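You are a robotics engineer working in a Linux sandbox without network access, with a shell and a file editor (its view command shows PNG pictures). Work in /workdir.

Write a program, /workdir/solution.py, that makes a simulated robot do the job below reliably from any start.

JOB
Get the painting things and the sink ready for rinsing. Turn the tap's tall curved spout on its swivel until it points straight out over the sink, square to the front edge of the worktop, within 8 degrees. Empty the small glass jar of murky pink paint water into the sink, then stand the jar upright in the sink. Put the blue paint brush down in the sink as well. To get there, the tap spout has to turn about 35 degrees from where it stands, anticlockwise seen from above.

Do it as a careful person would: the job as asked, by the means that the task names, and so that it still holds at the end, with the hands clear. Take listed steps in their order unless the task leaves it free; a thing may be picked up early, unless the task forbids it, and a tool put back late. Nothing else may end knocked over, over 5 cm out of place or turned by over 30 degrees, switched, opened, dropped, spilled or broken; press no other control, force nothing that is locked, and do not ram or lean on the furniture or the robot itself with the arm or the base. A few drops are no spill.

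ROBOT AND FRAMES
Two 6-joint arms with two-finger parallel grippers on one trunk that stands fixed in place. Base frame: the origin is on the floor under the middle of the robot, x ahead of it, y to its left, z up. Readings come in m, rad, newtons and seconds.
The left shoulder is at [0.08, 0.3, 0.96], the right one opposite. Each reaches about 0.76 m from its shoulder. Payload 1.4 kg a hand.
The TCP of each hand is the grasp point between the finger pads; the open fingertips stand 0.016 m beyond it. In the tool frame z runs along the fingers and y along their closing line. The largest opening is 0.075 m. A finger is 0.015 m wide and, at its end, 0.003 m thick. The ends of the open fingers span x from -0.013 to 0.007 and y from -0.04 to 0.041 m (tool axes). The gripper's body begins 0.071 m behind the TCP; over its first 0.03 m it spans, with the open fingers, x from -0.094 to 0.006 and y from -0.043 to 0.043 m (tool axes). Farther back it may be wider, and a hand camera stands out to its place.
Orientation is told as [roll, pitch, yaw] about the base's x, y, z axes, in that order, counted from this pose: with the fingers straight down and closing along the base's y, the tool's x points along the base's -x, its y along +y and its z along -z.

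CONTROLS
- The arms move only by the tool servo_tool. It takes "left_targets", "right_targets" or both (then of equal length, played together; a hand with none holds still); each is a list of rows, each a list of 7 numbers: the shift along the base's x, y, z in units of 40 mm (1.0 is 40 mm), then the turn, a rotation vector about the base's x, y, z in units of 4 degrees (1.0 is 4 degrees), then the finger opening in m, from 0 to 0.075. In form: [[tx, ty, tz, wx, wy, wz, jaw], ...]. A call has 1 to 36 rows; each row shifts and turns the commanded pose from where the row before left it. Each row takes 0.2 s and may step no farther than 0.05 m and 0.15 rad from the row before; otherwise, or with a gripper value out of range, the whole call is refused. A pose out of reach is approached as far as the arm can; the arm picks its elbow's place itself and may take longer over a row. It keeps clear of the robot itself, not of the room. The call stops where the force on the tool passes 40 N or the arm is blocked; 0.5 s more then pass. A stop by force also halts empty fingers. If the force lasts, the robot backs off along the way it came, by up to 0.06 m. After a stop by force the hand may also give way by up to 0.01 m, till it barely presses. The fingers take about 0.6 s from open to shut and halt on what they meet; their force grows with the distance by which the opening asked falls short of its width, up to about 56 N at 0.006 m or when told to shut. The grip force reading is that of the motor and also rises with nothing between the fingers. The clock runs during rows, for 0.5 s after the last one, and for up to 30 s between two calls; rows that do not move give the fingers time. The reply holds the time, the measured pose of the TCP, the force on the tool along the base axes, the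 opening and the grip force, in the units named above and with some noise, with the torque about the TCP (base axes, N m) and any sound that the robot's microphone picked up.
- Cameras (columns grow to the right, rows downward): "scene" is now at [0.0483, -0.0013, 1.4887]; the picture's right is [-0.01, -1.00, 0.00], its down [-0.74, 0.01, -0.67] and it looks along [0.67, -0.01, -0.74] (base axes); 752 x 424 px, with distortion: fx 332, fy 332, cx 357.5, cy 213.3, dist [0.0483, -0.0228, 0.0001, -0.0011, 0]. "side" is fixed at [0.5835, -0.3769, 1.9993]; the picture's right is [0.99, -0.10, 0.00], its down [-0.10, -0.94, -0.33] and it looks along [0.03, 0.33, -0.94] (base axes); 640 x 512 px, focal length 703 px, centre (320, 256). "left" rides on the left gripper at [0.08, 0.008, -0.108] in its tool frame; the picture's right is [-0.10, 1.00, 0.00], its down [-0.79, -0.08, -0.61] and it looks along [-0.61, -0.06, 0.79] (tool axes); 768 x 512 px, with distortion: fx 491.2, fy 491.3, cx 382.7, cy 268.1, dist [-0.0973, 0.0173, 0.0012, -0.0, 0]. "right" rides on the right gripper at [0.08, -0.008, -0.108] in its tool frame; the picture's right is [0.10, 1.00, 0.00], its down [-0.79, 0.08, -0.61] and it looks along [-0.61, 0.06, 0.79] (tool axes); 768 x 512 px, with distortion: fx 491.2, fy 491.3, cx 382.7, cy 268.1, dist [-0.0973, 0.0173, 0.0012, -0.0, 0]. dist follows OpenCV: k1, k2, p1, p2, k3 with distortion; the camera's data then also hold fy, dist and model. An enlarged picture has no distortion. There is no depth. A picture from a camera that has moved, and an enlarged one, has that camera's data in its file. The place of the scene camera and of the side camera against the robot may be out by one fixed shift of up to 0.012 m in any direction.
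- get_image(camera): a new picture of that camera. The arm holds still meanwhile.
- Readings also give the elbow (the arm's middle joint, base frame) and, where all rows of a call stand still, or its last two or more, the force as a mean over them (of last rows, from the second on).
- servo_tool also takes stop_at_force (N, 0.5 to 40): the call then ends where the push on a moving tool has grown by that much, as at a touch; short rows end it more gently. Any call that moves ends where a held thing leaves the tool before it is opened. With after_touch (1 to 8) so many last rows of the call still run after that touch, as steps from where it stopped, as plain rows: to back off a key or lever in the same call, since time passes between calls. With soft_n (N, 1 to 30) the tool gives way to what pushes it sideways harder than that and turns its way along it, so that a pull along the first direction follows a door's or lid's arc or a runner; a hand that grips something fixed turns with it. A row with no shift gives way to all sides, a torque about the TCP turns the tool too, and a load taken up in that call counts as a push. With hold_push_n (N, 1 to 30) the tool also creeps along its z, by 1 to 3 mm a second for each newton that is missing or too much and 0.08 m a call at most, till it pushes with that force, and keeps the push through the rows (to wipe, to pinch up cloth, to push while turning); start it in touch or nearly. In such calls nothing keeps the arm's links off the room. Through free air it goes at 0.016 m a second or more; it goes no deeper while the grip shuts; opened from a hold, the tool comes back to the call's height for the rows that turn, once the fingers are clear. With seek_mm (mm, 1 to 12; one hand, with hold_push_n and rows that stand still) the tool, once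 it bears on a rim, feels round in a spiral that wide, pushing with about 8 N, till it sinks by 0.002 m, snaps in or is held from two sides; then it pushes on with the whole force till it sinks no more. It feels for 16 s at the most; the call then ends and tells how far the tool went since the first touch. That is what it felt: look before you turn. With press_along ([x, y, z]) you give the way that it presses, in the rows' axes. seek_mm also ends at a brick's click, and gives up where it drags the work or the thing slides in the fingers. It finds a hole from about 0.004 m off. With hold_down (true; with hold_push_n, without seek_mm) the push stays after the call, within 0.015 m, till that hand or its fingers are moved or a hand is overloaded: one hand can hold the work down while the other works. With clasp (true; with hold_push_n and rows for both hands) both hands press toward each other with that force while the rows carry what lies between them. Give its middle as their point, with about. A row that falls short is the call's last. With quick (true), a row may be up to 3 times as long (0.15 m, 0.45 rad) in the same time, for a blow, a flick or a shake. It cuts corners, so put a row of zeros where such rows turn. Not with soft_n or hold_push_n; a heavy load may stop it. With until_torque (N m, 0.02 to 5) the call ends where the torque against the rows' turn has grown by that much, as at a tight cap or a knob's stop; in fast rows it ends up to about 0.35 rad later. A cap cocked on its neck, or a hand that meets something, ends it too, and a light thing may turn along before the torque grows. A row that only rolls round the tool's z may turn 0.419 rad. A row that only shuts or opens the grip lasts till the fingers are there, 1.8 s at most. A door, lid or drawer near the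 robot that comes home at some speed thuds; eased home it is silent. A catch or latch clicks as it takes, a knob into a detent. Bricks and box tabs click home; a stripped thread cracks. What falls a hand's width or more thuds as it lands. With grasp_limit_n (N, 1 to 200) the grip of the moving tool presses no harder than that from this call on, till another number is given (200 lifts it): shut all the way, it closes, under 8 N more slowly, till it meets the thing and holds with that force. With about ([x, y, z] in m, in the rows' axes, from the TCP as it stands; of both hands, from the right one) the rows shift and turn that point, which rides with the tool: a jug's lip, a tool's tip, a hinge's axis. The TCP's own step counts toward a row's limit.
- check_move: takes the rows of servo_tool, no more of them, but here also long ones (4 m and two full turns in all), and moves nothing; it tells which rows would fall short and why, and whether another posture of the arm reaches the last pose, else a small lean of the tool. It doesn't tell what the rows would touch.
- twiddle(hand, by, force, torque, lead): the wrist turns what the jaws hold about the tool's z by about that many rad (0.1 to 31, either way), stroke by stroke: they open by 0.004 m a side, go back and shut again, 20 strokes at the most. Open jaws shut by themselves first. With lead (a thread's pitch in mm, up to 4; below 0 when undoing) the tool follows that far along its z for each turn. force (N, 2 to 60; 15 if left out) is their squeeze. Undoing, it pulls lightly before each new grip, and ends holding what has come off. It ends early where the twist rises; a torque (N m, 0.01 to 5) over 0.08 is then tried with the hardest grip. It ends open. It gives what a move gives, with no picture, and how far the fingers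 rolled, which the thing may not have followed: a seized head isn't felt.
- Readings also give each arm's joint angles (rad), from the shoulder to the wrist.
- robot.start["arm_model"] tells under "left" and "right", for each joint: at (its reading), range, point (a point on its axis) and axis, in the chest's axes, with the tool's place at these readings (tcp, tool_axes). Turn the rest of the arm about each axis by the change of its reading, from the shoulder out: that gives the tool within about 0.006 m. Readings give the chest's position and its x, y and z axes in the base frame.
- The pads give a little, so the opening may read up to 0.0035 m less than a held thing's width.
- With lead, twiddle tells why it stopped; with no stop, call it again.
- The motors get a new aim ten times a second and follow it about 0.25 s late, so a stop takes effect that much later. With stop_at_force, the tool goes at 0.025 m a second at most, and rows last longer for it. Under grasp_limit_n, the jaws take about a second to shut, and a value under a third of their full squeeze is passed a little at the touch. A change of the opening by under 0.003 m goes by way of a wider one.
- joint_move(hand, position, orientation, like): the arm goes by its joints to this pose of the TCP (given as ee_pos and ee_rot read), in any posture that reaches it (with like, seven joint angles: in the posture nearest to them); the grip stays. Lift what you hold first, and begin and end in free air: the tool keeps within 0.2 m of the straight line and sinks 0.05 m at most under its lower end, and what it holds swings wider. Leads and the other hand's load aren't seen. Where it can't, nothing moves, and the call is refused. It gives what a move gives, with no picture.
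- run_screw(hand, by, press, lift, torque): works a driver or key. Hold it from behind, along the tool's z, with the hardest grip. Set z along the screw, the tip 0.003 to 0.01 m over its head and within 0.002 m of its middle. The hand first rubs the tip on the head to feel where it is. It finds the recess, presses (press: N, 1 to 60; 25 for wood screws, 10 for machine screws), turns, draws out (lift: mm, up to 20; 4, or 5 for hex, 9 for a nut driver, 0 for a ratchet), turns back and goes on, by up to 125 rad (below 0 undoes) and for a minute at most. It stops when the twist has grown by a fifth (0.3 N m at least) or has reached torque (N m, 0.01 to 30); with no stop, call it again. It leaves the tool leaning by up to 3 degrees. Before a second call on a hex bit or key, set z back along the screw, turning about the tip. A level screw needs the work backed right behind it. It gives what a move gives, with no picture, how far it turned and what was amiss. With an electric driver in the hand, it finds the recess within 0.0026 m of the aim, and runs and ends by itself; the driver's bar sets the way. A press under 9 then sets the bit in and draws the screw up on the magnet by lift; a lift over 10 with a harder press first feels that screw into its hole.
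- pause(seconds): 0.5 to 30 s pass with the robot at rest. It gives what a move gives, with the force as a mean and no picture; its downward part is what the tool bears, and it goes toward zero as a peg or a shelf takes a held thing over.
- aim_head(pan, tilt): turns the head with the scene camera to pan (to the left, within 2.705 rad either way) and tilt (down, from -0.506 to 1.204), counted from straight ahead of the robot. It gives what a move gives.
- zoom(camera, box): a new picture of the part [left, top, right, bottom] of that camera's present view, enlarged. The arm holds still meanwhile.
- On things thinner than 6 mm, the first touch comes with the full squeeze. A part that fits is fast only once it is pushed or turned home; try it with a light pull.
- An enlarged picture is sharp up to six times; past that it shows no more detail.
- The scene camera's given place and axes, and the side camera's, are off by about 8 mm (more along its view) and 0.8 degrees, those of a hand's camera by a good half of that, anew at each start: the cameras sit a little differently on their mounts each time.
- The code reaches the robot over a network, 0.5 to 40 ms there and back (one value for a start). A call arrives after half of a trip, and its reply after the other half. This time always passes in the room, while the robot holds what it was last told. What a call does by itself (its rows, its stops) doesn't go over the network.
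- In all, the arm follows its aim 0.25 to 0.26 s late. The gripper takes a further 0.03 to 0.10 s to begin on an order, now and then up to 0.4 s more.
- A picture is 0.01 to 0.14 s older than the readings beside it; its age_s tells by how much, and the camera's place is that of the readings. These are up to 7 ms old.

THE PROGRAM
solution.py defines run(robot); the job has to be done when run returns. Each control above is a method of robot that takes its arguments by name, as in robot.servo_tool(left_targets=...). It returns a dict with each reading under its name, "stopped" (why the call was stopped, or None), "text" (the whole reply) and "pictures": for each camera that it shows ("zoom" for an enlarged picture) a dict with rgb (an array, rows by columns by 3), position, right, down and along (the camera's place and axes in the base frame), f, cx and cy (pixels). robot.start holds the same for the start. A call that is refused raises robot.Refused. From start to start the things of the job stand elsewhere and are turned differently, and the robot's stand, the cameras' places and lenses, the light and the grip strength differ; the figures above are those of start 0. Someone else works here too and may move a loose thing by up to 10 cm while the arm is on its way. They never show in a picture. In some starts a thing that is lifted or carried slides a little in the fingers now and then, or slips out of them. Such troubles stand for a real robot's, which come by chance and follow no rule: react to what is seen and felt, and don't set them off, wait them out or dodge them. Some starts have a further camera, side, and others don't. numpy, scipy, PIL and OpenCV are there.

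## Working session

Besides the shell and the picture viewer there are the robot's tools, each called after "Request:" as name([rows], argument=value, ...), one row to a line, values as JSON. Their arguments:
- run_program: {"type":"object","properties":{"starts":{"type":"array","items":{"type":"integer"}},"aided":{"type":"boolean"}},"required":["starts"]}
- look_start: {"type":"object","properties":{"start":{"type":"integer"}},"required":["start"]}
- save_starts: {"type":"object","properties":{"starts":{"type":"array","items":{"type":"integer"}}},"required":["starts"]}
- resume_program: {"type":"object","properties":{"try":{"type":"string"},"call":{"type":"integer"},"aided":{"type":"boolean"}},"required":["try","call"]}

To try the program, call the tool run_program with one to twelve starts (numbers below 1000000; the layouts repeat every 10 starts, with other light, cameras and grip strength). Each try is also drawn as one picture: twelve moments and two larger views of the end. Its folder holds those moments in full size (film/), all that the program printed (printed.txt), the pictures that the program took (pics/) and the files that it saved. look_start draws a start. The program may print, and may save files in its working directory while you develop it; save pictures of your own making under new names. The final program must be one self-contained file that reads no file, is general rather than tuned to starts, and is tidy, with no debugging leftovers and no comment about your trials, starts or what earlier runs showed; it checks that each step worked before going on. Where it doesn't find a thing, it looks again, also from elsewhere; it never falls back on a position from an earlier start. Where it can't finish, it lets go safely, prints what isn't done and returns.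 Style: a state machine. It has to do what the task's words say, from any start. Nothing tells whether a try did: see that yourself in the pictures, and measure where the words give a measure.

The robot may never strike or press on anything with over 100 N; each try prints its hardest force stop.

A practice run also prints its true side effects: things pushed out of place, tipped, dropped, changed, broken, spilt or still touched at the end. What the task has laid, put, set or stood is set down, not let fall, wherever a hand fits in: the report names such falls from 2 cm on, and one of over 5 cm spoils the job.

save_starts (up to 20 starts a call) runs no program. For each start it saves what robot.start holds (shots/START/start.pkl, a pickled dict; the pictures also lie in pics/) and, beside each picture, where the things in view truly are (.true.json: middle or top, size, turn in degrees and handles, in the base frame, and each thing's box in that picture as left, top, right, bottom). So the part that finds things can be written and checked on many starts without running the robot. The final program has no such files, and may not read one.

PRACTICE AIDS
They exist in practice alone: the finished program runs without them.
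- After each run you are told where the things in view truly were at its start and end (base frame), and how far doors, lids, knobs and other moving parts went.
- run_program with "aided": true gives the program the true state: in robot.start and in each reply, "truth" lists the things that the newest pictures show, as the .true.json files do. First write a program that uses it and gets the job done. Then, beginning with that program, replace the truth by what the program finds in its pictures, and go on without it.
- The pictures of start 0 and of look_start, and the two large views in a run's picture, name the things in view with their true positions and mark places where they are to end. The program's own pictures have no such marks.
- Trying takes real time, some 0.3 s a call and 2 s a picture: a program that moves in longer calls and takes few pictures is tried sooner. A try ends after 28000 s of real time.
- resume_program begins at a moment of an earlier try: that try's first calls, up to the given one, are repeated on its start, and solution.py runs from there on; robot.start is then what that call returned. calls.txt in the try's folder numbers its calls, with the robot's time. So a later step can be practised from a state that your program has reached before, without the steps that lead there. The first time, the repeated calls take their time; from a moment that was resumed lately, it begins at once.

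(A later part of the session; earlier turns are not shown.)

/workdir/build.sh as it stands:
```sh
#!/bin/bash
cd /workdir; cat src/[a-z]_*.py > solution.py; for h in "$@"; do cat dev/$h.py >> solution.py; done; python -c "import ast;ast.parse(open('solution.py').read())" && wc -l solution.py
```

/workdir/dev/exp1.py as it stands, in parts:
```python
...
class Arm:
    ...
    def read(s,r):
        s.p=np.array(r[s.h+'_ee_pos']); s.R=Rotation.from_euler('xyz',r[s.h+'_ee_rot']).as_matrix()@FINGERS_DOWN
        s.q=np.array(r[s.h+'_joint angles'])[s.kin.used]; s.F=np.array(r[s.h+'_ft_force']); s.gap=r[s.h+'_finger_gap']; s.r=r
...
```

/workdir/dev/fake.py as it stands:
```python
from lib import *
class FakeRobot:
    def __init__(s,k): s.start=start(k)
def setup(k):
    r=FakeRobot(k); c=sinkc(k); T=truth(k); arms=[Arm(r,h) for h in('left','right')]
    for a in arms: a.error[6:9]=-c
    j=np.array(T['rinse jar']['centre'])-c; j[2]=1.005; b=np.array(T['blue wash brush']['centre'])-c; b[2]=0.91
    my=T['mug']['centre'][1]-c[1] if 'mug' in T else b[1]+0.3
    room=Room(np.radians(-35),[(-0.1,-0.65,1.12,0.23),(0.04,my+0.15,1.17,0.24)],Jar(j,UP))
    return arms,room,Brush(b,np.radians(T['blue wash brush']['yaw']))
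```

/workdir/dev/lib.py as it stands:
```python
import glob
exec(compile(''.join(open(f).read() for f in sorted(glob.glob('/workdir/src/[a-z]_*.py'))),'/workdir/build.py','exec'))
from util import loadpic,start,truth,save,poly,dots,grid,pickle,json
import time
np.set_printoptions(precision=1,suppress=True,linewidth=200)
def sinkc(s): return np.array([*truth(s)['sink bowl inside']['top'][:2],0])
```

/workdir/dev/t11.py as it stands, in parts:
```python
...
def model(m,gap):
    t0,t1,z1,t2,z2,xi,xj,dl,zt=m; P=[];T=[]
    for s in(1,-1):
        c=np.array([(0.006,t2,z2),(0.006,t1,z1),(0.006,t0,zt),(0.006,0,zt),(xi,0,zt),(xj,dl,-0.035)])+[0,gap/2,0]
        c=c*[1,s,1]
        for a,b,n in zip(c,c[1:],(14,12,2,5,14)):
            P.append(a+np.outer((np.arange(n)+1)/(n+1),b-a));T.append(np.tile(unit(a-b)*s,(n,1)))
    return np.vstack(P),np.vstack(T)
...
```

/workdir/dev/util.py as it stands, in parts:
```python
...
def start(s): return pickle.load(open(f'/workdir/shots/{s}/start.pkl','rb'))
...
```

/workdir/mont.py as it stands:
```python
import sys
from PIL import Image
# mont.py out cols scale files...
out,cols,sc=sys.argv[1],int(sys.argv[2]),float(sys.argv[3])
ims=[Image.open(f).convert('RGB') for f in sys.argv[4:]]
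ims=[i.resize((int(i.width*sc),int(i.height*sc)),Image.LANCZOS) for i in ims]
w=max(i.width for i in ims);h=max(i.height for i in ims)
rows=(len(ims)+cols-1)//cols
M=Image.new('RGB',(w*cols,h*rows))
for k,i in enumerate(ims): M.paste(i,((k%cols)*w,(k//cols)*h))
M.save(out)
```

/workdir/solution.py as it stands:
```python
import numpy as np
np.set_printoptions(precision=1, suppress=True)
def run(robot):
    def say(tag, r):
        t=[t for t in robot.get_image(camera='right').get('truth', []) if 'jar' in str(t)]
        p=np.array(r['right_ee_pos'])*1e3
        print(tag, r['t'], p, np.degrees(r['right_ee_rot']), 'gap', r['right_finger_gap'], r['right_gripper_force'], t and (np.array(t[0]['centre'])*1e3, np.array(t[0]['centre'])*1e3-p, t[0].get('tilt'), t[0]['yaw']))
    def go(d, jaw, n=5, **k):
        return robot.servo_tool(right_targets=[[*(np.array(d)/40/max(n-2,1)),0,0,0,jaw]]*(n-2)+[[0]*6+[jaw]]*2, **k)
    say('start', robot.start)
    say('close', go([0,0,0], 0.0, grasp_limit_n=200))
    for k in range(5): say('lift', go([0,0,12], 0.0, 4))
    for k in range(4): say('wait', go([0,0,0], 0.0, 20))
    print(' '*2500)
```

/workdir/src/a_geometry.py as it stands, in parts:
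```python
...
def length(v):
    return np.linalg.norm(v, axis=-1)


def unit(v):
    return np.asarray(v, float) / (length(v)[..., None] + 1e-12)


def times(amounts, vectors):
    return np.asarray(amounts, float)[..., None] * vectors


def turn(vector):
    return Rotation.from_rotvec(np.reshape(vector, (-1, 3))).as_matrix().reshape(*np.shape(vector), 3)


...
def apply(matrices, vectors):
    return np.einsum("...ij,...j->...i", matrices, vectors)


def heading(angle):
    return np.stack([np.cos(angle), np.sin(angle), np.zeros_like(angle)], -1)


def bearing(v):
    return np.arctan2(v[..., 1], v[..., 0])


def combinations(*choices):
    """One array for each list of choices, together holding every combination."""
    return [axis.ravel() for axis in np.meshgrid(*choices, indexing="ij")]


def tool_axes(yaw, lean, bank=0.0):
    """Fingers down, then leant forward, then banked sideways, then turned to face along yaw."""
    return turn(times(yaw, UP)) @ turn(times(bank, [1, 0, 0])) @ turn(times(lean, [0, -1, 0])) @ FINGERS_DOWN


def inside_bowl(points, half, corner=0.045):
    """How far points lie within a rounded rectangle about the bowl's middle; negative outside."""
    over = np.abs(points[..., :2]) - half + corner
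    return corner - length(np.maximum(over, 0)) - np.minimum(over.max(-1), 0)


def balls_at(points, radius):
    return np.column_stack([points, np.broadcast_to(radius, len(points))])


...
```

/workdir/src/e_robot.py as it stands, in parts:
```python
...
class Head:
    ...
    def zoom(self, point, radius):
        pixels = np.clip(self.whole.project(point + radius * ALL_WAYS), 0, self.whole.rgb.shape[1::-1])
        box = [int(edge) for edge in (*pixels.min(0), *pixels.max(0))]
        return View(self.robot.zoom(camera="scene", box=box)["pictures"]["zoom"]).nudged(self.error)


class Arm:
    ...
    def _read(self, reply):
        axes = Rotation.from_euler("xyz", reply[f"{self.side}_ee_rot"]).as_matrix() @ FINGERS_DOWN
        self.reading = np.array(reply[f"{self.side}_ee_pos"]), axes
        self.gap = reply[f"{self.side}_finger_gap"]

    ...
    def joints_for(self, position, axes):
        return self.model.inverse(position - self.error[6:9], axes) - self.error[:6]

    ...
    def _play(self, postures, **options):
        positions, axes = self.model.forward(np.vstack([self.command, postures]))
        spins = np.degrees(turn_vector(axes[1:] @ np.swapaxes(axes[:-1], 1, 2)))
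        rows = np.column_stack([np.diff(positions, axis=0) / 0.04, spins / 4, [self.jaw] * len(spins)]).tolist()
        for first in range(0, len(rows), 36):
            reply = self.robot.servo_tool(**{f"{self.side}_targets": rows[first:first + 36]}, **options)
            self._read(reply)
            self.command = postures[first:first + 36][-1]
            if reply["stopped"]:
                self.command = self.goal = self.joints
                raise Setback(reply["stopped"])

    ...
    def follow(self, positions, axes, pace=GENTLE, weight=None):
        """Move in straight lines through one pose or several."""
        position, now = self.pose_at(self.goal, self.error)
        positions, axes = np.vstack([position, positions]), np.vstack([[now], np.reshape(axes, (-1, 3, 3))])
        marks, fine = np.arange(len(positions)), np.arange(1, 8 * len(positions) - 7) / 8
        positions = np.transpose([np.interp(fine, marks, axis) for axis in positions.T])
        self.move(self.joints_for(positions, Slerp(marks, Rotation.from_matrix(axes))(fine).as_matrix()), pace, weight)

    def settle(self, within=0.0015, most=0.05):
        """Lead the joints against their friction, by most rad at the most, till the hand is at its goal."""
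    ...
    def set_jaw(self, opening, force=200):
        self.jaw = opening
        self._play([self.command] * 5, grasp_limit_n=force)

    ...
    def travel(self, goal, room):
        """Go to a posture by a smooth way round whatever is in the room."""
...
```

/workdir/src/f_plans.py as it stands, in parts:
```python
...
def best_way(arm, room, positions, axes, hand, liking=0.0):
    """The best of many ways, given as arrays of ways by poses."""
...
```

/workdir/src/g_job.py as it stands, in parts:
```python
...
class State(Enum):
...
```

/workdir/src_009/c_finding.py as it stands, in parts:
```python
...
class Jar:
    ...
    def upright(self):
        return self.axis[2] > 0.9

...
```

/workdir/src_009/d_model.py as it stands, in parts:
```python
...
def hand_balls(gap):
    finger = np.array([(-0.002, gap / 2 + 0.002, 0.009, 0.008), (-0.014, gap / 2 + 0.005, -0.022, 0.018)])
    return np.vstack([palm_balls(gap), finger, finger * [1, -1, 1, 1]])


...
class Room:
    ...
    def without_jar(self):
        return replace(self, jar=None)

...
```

```bash
cd /workdir && for d in runs/008* runs/009* runs/011*; do echo -n "$(basename $d): "; grep -E " brush \(|^== (PICK|TURN)" $d/printed.txt | sed 's/.*array(\[//; s/\]).*//; s/  */ /g; s/\.[0-9 ]*//g; s/, 9[01].$//; s/== TURN_SPOUT/T/; s/== PICK_JAR/J/; s/== PICK_BRUSH/B/' | uniq | tr '\n' '|' | cut -c1-130; echo; done
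```

```text
008_start1: -175, 285|T|-175, 285|J|-175, 285|J|-175, 285|B|-170, 286|-119, 337|B|-108, 334| 38, 87, 740|

008_start4: -151, 373|T|-151, 373|J|-151, 373|B|-148, 375|-234, 318|B|-230, 320|-32, 39, 740|

008_start5: -235, 325|-235, 326|T|-235, 326|T|-235, 326|J|-235, 326|B|-236, 324|-267, 112|B|-271, 126|-37, 2, 740|

008_start6: -256, 301|T|-256, 301|J|-256, 301|B|-40, 25, 740|

008_start7: -277, 41|T|-277, 41|J|-277, 41|B|-282, 54|-35, 0, 740|

008_start8: -247, 117|T|-247, 117|T|-247, 117|J|-247, 117|B|-250, 129|-292, 60|B|-295, 73|-34, 8, 740|

008_start9: -247, 135|T|-247, 135|J|-247, 135|B|-249, 148|-269, 209|B|-270, 226|-15, 59, 740|

009_start20: -274, 325|T|-274, 325|J|-274, 325|B|-284, 337|-39, 7, 740|

009_start21: -179, 285|T|-179, 285|J|-179, 285|

009_start22: -264, -24|T|-264, -24|T|-264, -25|J|-264, -24|B|-268, -17|-32, -64, 740|

009_start23: -126, 375|T|-126, 375|J|-126, 375|B|-115, 398| 40, 79, 740|

009_start24: -151, 372|T|-151, 372|J|-151, 372|B|-147, 376|-31, 37, 740|

009_start25: -237, 326|T|-237, 326|T|-237, 326|J|-237, 326|B|-235, 325|-268, 97|B|-270, 108|-33, 3, 740|

009_start26: -256, 300|T|-256, 300|J|-256, 300|B|-243, 257|-40, 1, 740|

009_start27: -276, 40|T|-276, 40|J|-276, 39|B|-284, 53|-37, 8, 740|

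009_start28: -247, 117|T|-247, 117|T|-247, 117|T|-247, 117|T|-247, 117|T|-247, 117|T|-247, 117|T|-247, 117|T|-247, 117|T|-247, 117|T|-247, 117|

009_start29: -247, 135|T|-247, 135|J|-247, 135|B|-252, 144| -8, 63, 740|

009_start30: -274, 323|T|-274, 323|J|-274, 323|B|-283, 343|-38, 7, 740|

009_start31: -175, 285|-177, 285|T|-177, 285|J|-177, 285|B|-169, 285|-14, 80, 740|

011_start1: -175, 286|T|-175, 286|J|-175, 285|B|-15, 75, 740|

011_start21: -180, 286|T|-180, 286|J|-180, 286|B|-15, -58, 740|

011_start28: -247, 117|T|-247, 117|T|-247, 117|J|-247, 117|B|-251, 131|-252, 133|-31, 8, 740|

011_start32: -265, -22|T|-265, -22|J|-265, -22|

011_start33: -126, 375|T|-126, 375|J|-126, 375|B| 39, 83, 740|

011_start34: -154, 372|T|-154, 372|J|-154, 372|B|-34, 36, 740|

011_start35: -238, 326|T|-238, 326|T|-238, 326|J|-238, 326|B|-238, 325|-239, 324|-264, 107|B|-224, 130|-36, -0, 740|

011_start36: -255, 300|T|-255, 300|J|-256, 300|B|-44, 4, 740|

011_start37: -278, 46|-278, 44|T|-278, 44|J|-278, 46|B|-285, 50|-286, 50|-34, 10, 740|

011_start38: -247, 120|T|-247, 120|T|-247, 120|J|-247, 120|B|-254, 130|-255, 133|-35, 59, 740|

011_start39: -247, 131|T|-247, 131|J|-247, 131|B|-250, 141|-250, 142| -9, 65, 740|

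011_start40: -274, 323|T|-274, 323|J|-274, 323|B|-283, 334|-40, 4, 740|
```

```bash
cd /workdir && python - <<'E'
f='src/e_robot.py'
s=open(f).read()
s=s.replace('''            self._read(reply)
            self.command = postures[first:first + 36][-1]
''','''            self.command = postures[first:first + 36][-1]
            self._read(reply)
''');open(f,'w').write(s)
E
cat > dev/exp_pinch.py <<'E'

def pinch(lean, bank, d, s):
    C = 0.006*np.array([-np.cos(lean), -np.sin(lean)]) + 0.016*np.array([np.sin(lean), -np.cos(lean)])
    xl = C[0] - d*np.tan(lean); xu = C[0] + 0.013*np.cos(lean) + (d - 0.013*np.sin(lean))*np.tan(np.radians(40) - lean)
    y = (0.033 + np.sqrt(0.0305**2 - (xu-xl)**2/4))/2; z0 = d + C[1]
    return np.array([-(xl+xu)/2, s*(y + z0*np.sin(bank)), -z0*np.cos(bank)]), tool_axes(0.0, lean, s*bank)
def _exp(self):
    arm = self.arm = self.arms[1]
    def truth():
        r = self.robot.get_image(camera='right'); t=[t for t in r['truth'] if 'jar' in t['name']][0]
        print('     TRUE', np.array(t['centre'])*1e3, 'rel', (np.array(t['centre'])-arm.reading[0])@arm.reading[1]*1e3, t.get('tilt'), t['yaw'], 'gap', arm.gap); return np.array(t['centre'])
    rim = self.room.jar.rim + 0.004*UP; c0 = None
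    for L, B, D in [(20,14,30), (40,14,30), (40,14,38), (30,14,36), (40,8,30), (50,14,32)]:
        print('   TRY', L, B, D)
        p, R = pinch(np.radians(L), np.radians(B), D/1e3, -1)
        Z = turn(0.4*UP); p, R = rim + Z@p, Z@R
        up = -unit(R[:,2] - R[:,0]*np.tan(np.radians(20))*-1*0) 
        up = Z@np.array([0, np.sin(np.radians(B)), np.cos(np.radians(B))])
        if c0 is None: arm.travel(arm.joints_for(p + 0.07*up, R), self.room)
        arm.set_jaw(0.032)
        arm.follow(p + 0.05*up, R); arm.settle(0.002)
        c0 = truth()
        arm.follow(p, R, arm.SLOW); arm.settle(0.002, 0.03); truth()
        arm.set_jaw(0.0); truth()
        arm.follow(p + 0.02*UP, R, arm.SLOW, FULL_WEIGHT); truth()
        self.head.zoom(rim, 0.1)
        arm.follow(p, R, arm.SLOW, 0.0); arm.set_jaw(0.032)
        arm.follow(p + 0.05*up, R); rim = rim + (truth() - c0)*[1,1,0]
    return State.DONE
Job.turn_spout = _exp
E
bash build.sh hooks exp_pinch; cd dev; python -c "
from fake import *
a,r,b=setup(0); print(np.degrees(a[1].model.low-a[1].model.zero),np.degrees(a[1].model.high-a[1].model.zero),a[1].model.hub,a[1].model.link,a[1].model.upper,a[1].model.fore,a[1].model.shoulder)"
```

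```text
1402 solution.py
[-148.   -88.     8.6  -74.3  -88.  -118. ] [173.  118.  161.3 101.7  88.  118. ] [-0.  -0.  -0.2] 0.07391049429429909 0.2640301687307722 0.25223453371812515 [ 0.1 -0.3  1. ]
```

Request:
run_program(starts=[7], aided=true)

```text
start 7: the program ran to its end; ended at 210 s after 133 calls; force stops 0; side effects: none; picture: runs/013_start7/film.png
truly, at the start (base frame, m): tap spout middle [0.848, 0.045, 1.182], turned to -35.0 degrees (shut 0.0, open 60.0); rinse jar middle [0.404, -0.12, 0.958], turned 33.0 degrees; sink bowl middle [0.679, 0.0, 0.752], turned -90.0 degrees; sink bowl inside top [0.677, 0.0, 0.74], turned -90.0 degrees; blue wash brush middle [0.401, 0.04, 0.914], turned -74.0 degrees; mug middle [0.6, 0.41, 0.957], turned -60.0 degrees
truly, at the end (base frame, m): tap spout middle [0.848, 0.045, 1.182], turned to -35.0 degrees (shut 0.0, open 60.0); rinse jar middle [0.396, -0.125, 0.958], turned 6.0 degrees; sink bowl middle [0.679, 0.0, 0.752], turned -90.0 degrees; sink bowl inside top [0.677, 0.0, 0.74], turned -90.0 degrees; blue wash brush middle [0.401, 0.04, 0.914], turned -74.0 degrees; mug middle [0.6, 0.41, 0.957], turned -60.0 degrees
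truly, parts that move: tap spout turns from 0 (shut) to 60 (open) degrees: -35 at the start, -35 to -35 on the way, -35 at the end
```

```bash
cd /workdir && grep -E "TRUE|TRY|^[A-Z]" runs/013*/printed.txt | sed 's/  */ /g'; python mont.py v/a.png 3 0.45 $(ls runs/013*/pics/*zoom.png | tail -6)
```

```text
 TRY 20 14 30
 TRUE [ 404. -120. 958.] rel [33.7 27.4 79.3] 0 33.0 gap 0.0319
 TRUE [ 404. -120. 958.] rel [12.6 31.2 33.1] 0 33.0 gap 0.0319
 TRUE [ 403. -121. 958.] rel [14.1 30.8 32.6] 0 36.0 gap 0.0077
 TRUE [ 404. -122. 979.] rel [14.6 31.1 33.7] 1 36.0 gap 0.0077
 TRUE [ 399. -124. 958.] rel [38.6 27.3 78.7] 0 36.0 gap 0.0321
 TRY 40 14 30
 TRUE [ 399. -124. 958.] rel [63.8 30.7 62.7] 0 36.0 gap 0.0321
 TRUE [ 399. -124. 958.] rel [31.2 32.4 27.9] 0 36.0 gap 0.0321
 TRUE [ 402. -122. 959.] rel [28.9 31.1 30.2] 2 32.0 gap 0.0087
 TRUE [ 402. -125. 973.] rel [31. 31.2 31.5] 2 32.0 gap 0.0086
 TRUE [ 399. -126. 958.] rel [65.9 28.8 63.1] 0 32.0 gap 0.0326
 TRY 40 14 38
 TRUE [ 399. -126. 958.] rel [61.8 28.4 55.5] 0 32.0 gap 0.0326
 TRUE [ 399. -126. 958.] rel [28.6 30.4 20.1] 0 32.0 gap 0.0326
 TRUE [ 402. -125. 959.] rel [25.2 31.4 21.5] 1 28.0 gap 0.0106
 TRUE [ 401. -125. 972.] rel [26.7 32.6 22.2] 1 28.0 gap 0.0106
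 TRUE [ 398. -126. 958.] rel [61.8 29.5 53.3] 0 28.0 gap 0.032
 TRY 30 14 36
 TRUE [ 398. -126. 958.] rel [48.5 28.7 69.5] 0 28.0 gap 0.032
 TRUE [ 398. -126. 958.] rel [20.2 30.4 26.5] 0 28.0 gap 0.032
 TRUE [ 400. -124. 959.] rel [16.5 32.8 26. ] 2 26.0 gap 0.0086
 TRUE [ 400. -125. 976.] rel [17.3 32.5 26.2] 2 26.0 gap 0.0086
 TRUE [ 393. -126. 958.] rel [51.3 32.1 66.4] 0 26.0 gap 0.0322
 TRY 40 8 30
 TRUE [ 393. -126. 958.] rel [67.5 24.5 65.8] 0 26.0 gap 0.0322
 TRUE [ 393. -126. 958.] rel [34.1 26.6 31. ] 0 26.0 gap 0.0322
 TRUE [ 397. -123. 960.] rel [28.4 30.6 32.7] 5 19.0 gap 0.008
 TRUE [ 396. -123. 976.] rel [29.4 30.2 32.6] 5 19.0 gap 0.008
 TRUE [ 391. -124. 958.] rel [68.3 28.9 65.4] 0 20.0 gap 0.0319
 TRY 50 14 32
 TRUE [ 391. -124. 958.] rel [77.3 27.9 47. ] 0 20.0 gap 0.0319
 TRUE [ 391. -124. 958.] rel [40.5 31.6 16.7] 0 20.0 gap 0.0319
 TRUE [ 400. -121. 960.] rel [35.7 30.2 24.1] 5 8.0 gap 0.0112
 TRUE [ 398. -125. 971.] rel [37.3 29.9 25.2] 3 7.0 gap 0.0111
 TRUE [ 396. -125. 958.] rel [73.2 26.2 49.1] 0 6.0 gap 0.0319
```

View /workdir/v/a.png

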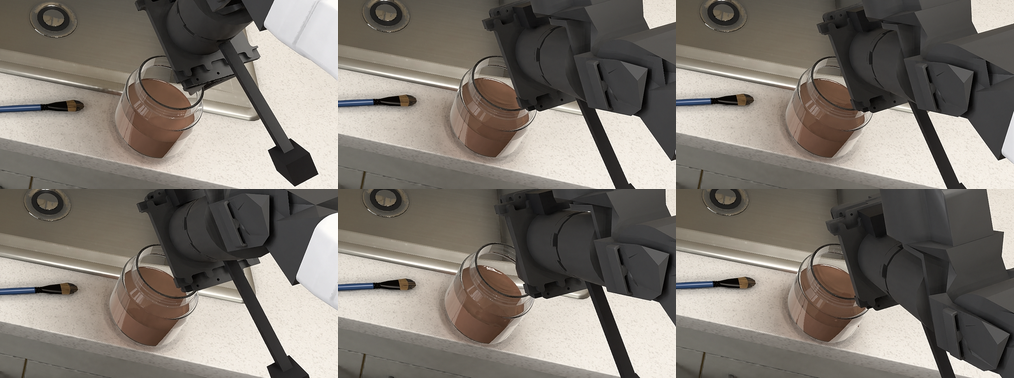

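```bash
cd /workdir && bash build.sh && cd dev && head -12 lib.py; cat > t35.py <<'E'
from fake import *
import sys,time
from multiprocessing import Pool
def pinch(lean, s, d=0.036, bank=np.radians(15)):
    C = 0.006*np.array([-np.cos(lean), -np.sin(lean)]) + 0.016*np.array([np.sin(lean), -np.cos(lean)])
    xl = C[0] - d*np.tan(lean); xu = C[0] + 0.013*np.cos(lean) + (d - 0.013*np.sin(lean))*np.tan(np.radians(40) - lean)
    y = (0.033 + np.sqrt(0.0305**2 - (xu-xl)**2/4))/2; z0 = d + C[1]
    return np.array([-(xl+xu)/2, s*(y + z0*np.sin(bank)), -z0*np.cos(bank)]), tool_axes(0.0, lean, s*bank)
def poses(rim,yaw,grip,outs,ups):
    p,R=grip; Z=turn(times(yaw,UP))[:,None]; out=unit(UP-R[:,1]*R[2,1])
    return rim[...,None,:]+apply(Z,p+times(outs,out)+times(ups,UP)),Z@R
def pour(arm,room,start,jar,TILT):
    x,y,z,swing,skew=combinations(np.linspace(-0.09,0.03,4),np.linspace(-0.13,0.13,6),[0.9,0.95,1.0,1.04],np.radians(np.arange(-120,121,20)),np.radians(np.arange(-120,121,15)))
    forward=heading(bearing(start[1]@jar.rim)+swing+skew)
    lip=np.column_stack([x,y,z]); upright=turn(times(swing,UP))@start[1]
    from_lip=-RIM_RADIUS*forward-upright@jar.rim
    over=(lip+from_lip)*[1,1,0]+start[0][2]*UP; part=np.linspace(0.25,1,4)
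    tips=turn(times(np.linspace(0,TILT,9),np.cross(UP,forward)[:,None]))
    positions=np.hstack([start[0]+times(part,(over-start[0])[:,None]),lip[:,None]+apply(tips,from_lip[:,None])])
    axes=np.hstack([turn(times(np.outer(swing,part),UP))@start[1],tips@upright[:,None]])
    liking=2*np.minimum(inside_bowl(lip+0.03*forward,BOWL_TOP),0.14)-3*(z-0.88)-0.03*np.abs(swing)
    hand=np.vstack([hand_balls(0.01),balls_at([jar.rim-0.045*jar.axis],0.05)])
    return best_way(arm,room.without_jar(),positions,axes,hand,liking)
def one(k):
    arms,room,brush=setup(k); room.spout=0.0; res=[]; t=time.time()
    for arm,s,L in itertools.product(arms,(1,-1),(20,30,40)):
        g=pinch(np.radians(L),s); jar=Jar(-g[0]@g[1],UP@g[1])
        yaw=np.radians(np.arange(-120,121,5))
        pick=best_way(arm,room.without_jar(),*poses(room.jar.rim,yaw,g,[0.085,0.05,0,0],[0,0,0,0.03]),hand_balls(0.032),-0.1*np.abs(yaw-bearing(room.jar.rim-arm.shoulder)))
        if pick.ease<0.4: continue
        x,y,yaw=combinations(np.linspace(-0.1,0.1,11),np.linspace(-0.145,0.145,13),np.radians(np.arange(-110,111,10)))
        foot=np.column_stack([x,y,0*x+FLOOR_Z]); flat=length(foot-DRAIN)>DRAIN_RADIUS+JAR_RADIUS+0.012; foot,yaw=foot[flat],yaw[flat]
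        stand=best_way(arm,room.without_jar(),*poses(foot+JAR_HEIGHT*UP,yaw,g,[0,0,0,0.06],[0.08,0.02,0,0]),hand_balls(0.032),2*np.minimum(length(foot-[-0.05,0.03,FLOOR_Z]),0.2))
        if stand.ease<0.4: continue
        P=pour(arm,room,pick[-1],jar,np.radians(120))
        rim=P.positions[-1]+P.axes[-1]@jar.rim; ax=P.axes[-1]@jar.axis
        q=np.degrees(arm.joints_for(*P[[4,-1]])-arm.model.zero)[:,3:].round().astype(int)
        res.append((pick.worth+P.worth+stand.worth,f'{arm.side[0]} s{s} L{L} ease {pick.ease:.1f} {P.ease:.1f} {stand.ease:.1f} rim {(rim*1e3).astype(int)} to {np.degrees(bearing(ax)):.0f} pinchup {-(P.axes[-1]@jar.rim)[2]*1e3:.0f} q {q[0]}{q[1]} stand {((stand.positions[2]+stand.axes[2]@jar.rim)[:2]*1e3).astype(int)}'))
    return f'{k} t{time.time()-t:.0f}\n'+'\n'.join(f'   {w:.2f} {s}' for w,s in sorted(res)[::-1][:3])
print('\n'.join(Pool(4).map(one,range(10))))
E
nproc; OMP_NUM_THREADS=1 OPENBLAS_NUM_THREADS=1 python t35.py
```

```text
1321 solution.py
import glob
exec(compile(''.join(open(f).read() for f in sorted(glob.glob('/workdir/src/[a-z]_*.py'))),'/workdir/build.py','exec'))
from util import loadpic,start,truth,save,poly,dots,grid,pickle,json
import time
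np.set_printoptions(precision=1,suppress=True,linewidth=200)
def sinkc(s): return np.array([*truth(s)['sink bowl inside']['top'][:2],0])
2
0 t2
   -37.57 r s1 L40 ease 3.6 -1.5 3.4 rim [-16 -11 928] to 112 pinchup -5 q [54 13 38][-72  23 -89] stand [ -80 -145]
   -37.60 r s1 L30 ease 3.6 -1.5 2.7 rim [-22  88 928] to 141 pinchup -5 q [72  0 29][-78  18 -68] stand [-100 -145]
   -37.70 r s-1 L40 ease 3.6 -1.5 2.8 rim [-10 -42 928] to -92 pinchup -5 q [ 58 -18 -43][-74 -27  95] stand [-80 145]
1 t2
   -1.47 r s1 L40 ease 3.7 0.6 3.6 rim [-86  62 978] to -78 pinchup 17 q [58 35 73][ 30 -85 114] stand [ -80 -145]
   -1.76 r s-1 L40 ease 3.7 0.5 2.5 rim [-49  42 978] to 88 pinchup 17 q [ 61 -34 -70][  48   85 -106] stand [  40 -120]
   -37.67 r s1 L30 ease 3.6 -1.5 3.6 rim [ 28 -61 928] to 96 pinchup -5 q [75 12 48][-79  33 -89] stand [   0 -120]
2 t2
   -37.59 r s1 L40 ease 3.6 -1.5 2.9 rim [-19 -65 928] to 127 pinchup -5 q [58  6 29][-82  15 -80] stand [ -20 -145]
   -37.61 r s1 L30 ease 3.6 -1.5 2.5 rim [-24  84 928] to 156 pinchup -5 q [71 -3 23][-67  12 -61] stand [-100 -145]
   -37.75 r s1 L20 ease 3.0 -1.5 2.7 rim [-21 -66 928] to 134 pinchup 2 q [81  6 51][-77  29 -55] stand [ -99 -120]
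3 t2
   -37.59 r s1 L40 ease 3.6 -1.5 3.4 rim [-16  92 928] to 112 pinchup -5 q [55 14 38][-73  23 -90] stand [ -80 -145]
   -37.60 r s1 L30 ease 3.6 -1.5 2.7 rim [ 17 -15 928] to 141 pinchup -5 q [ 72 -10  13][-82   3 -51] stand [-100 -145]
   -37.67 r s-1 L40 ease 3.7 -1.5 3.4 rim [-10  61 928] to -92 pinchup -5 q [ 58 -17 -43][-74 -27  95] stand [-80 145]
4 t2
   -37.87 l s1 L40 ease 3.6 -1.5 2.6 rim [ 22  40 928] to 117 pinchup -5 q [ 61  12 -10][-66   6  59] stand [-100   24]
   -38.15 l s1 L30 ease 3.6 -1.5 1.6 rim [-23  68 928] to -144 pinchup 34 q [ 72   9 -14][ -78   18 -114] stand [-100   48]
   -38.42 l s-1 L40 ease 3.6 -1.5 1.1 rim [ -9 -61 928] to 88 pinchup 38 q [60 -5 17][-68 -11 119] stand [-20 145]
5 t2
   -37.59 r s1 L40 ease 3.6 -1.5 2.9 rim [ 27   9 928] to -98 pinchup 35 q [ 64 -18   2][-81 -12 112] stand [ -20 -145]
   -37.61 r s1 L30 ease 3.6 -1.5 2.5 rim [-22 -15 928] to 141 pinchup -5 q [72  0 29][-79  18 -67] stand [-100 -145]
   -37.72 r s1 L20 ease 2.6 -1.5 2.6 rim [ 24 114 928] to -111 pinchup 35 q [78 -3 32][-71 -18 107] stand [ -99 -120]
6 t2
   -1.75 r s1 L40 ease 3.7 0.5 3.0 rim [-49 -94 978] to -88 pinchup 17 q [61 34 70][ 51 -85 104] stand [  40 -145]
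   -2.06 r s-1 L40 ease 3.7 0.5 2.5 rim [ -86 -114 1028] to 78 pinchup 17 q [ 70 -35 -73][  36   84 -115] stand [  40 -120]
   -37.65 r s1 L30 ease 3.6 -1.5 3.8 rim [ 25 -62 928] to 106 pinchup -5 q [74  9 43][-81  30 -83] stand [   0 -120]
7 t2
   -37.83 r s-1 L40 ease 3.6 -1.5 2.6 rim [ 15 -19 928] to 158 pinchup 35 q [ 60   5 -17][-78   1 -94] stand [-100  -24]
   -37.93 l s1 L40 ease 2.3 -1.5 2.6 rim [ 14 -81 928] to -168 pinchup 39 q [ 62 -18 -44][ -54   -4 -115] stand [-100   24]
   -38.10 r s-1 L30 ease 3.6 -1.5 1.6 rim [-23 -69 928] to 149 pinchup 34 q [ 72   7 -18][ -77   15 -109] stand [-100  -48]
8 t1
   -37.60 r s1 L40 ease 3.7 -1.5 2.8 rim [-17 -63 928] to 117 pinchup -5 q [64 13 37][-72  22 -89] stand [ -20 -145]
   -37.61 r s1 L30 ease 3.6 -1.5 2.5 rim [-13  10 928] to -104 pinchup 34 q [72 -9 14][-78 -18 114] stand [-100 -145]
   -37.76 r s-1 L40 ease 3.6 -1.5 2.3 rim [ 20  65 928] to -127 pinchup -5 q [63 19 -1][-67  14  50] stand [  0 -96]
9 t1
   -1.51 r s1 L40 ease 3.7 0.6 3.0 rim [-86  10 978] to -78 pinchup 17 q [58 35 73][ 33 -85 111] stand [  40 -145]
   -1.56 r s-1 L40 ease 3.7 0.5 2.5 rim [-49  -9 928] to 88 pinchup 17 q [ 51 -34 -70][  38   85 -108] stand [  40 -120]
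   -37.68 r s1 L30 ease 3.6 -1.5 3.8 rim [ 28 -61 928] to 96 pinchup -5 q [76 15 52][-81  36 -94] stand [   0 -120]
```

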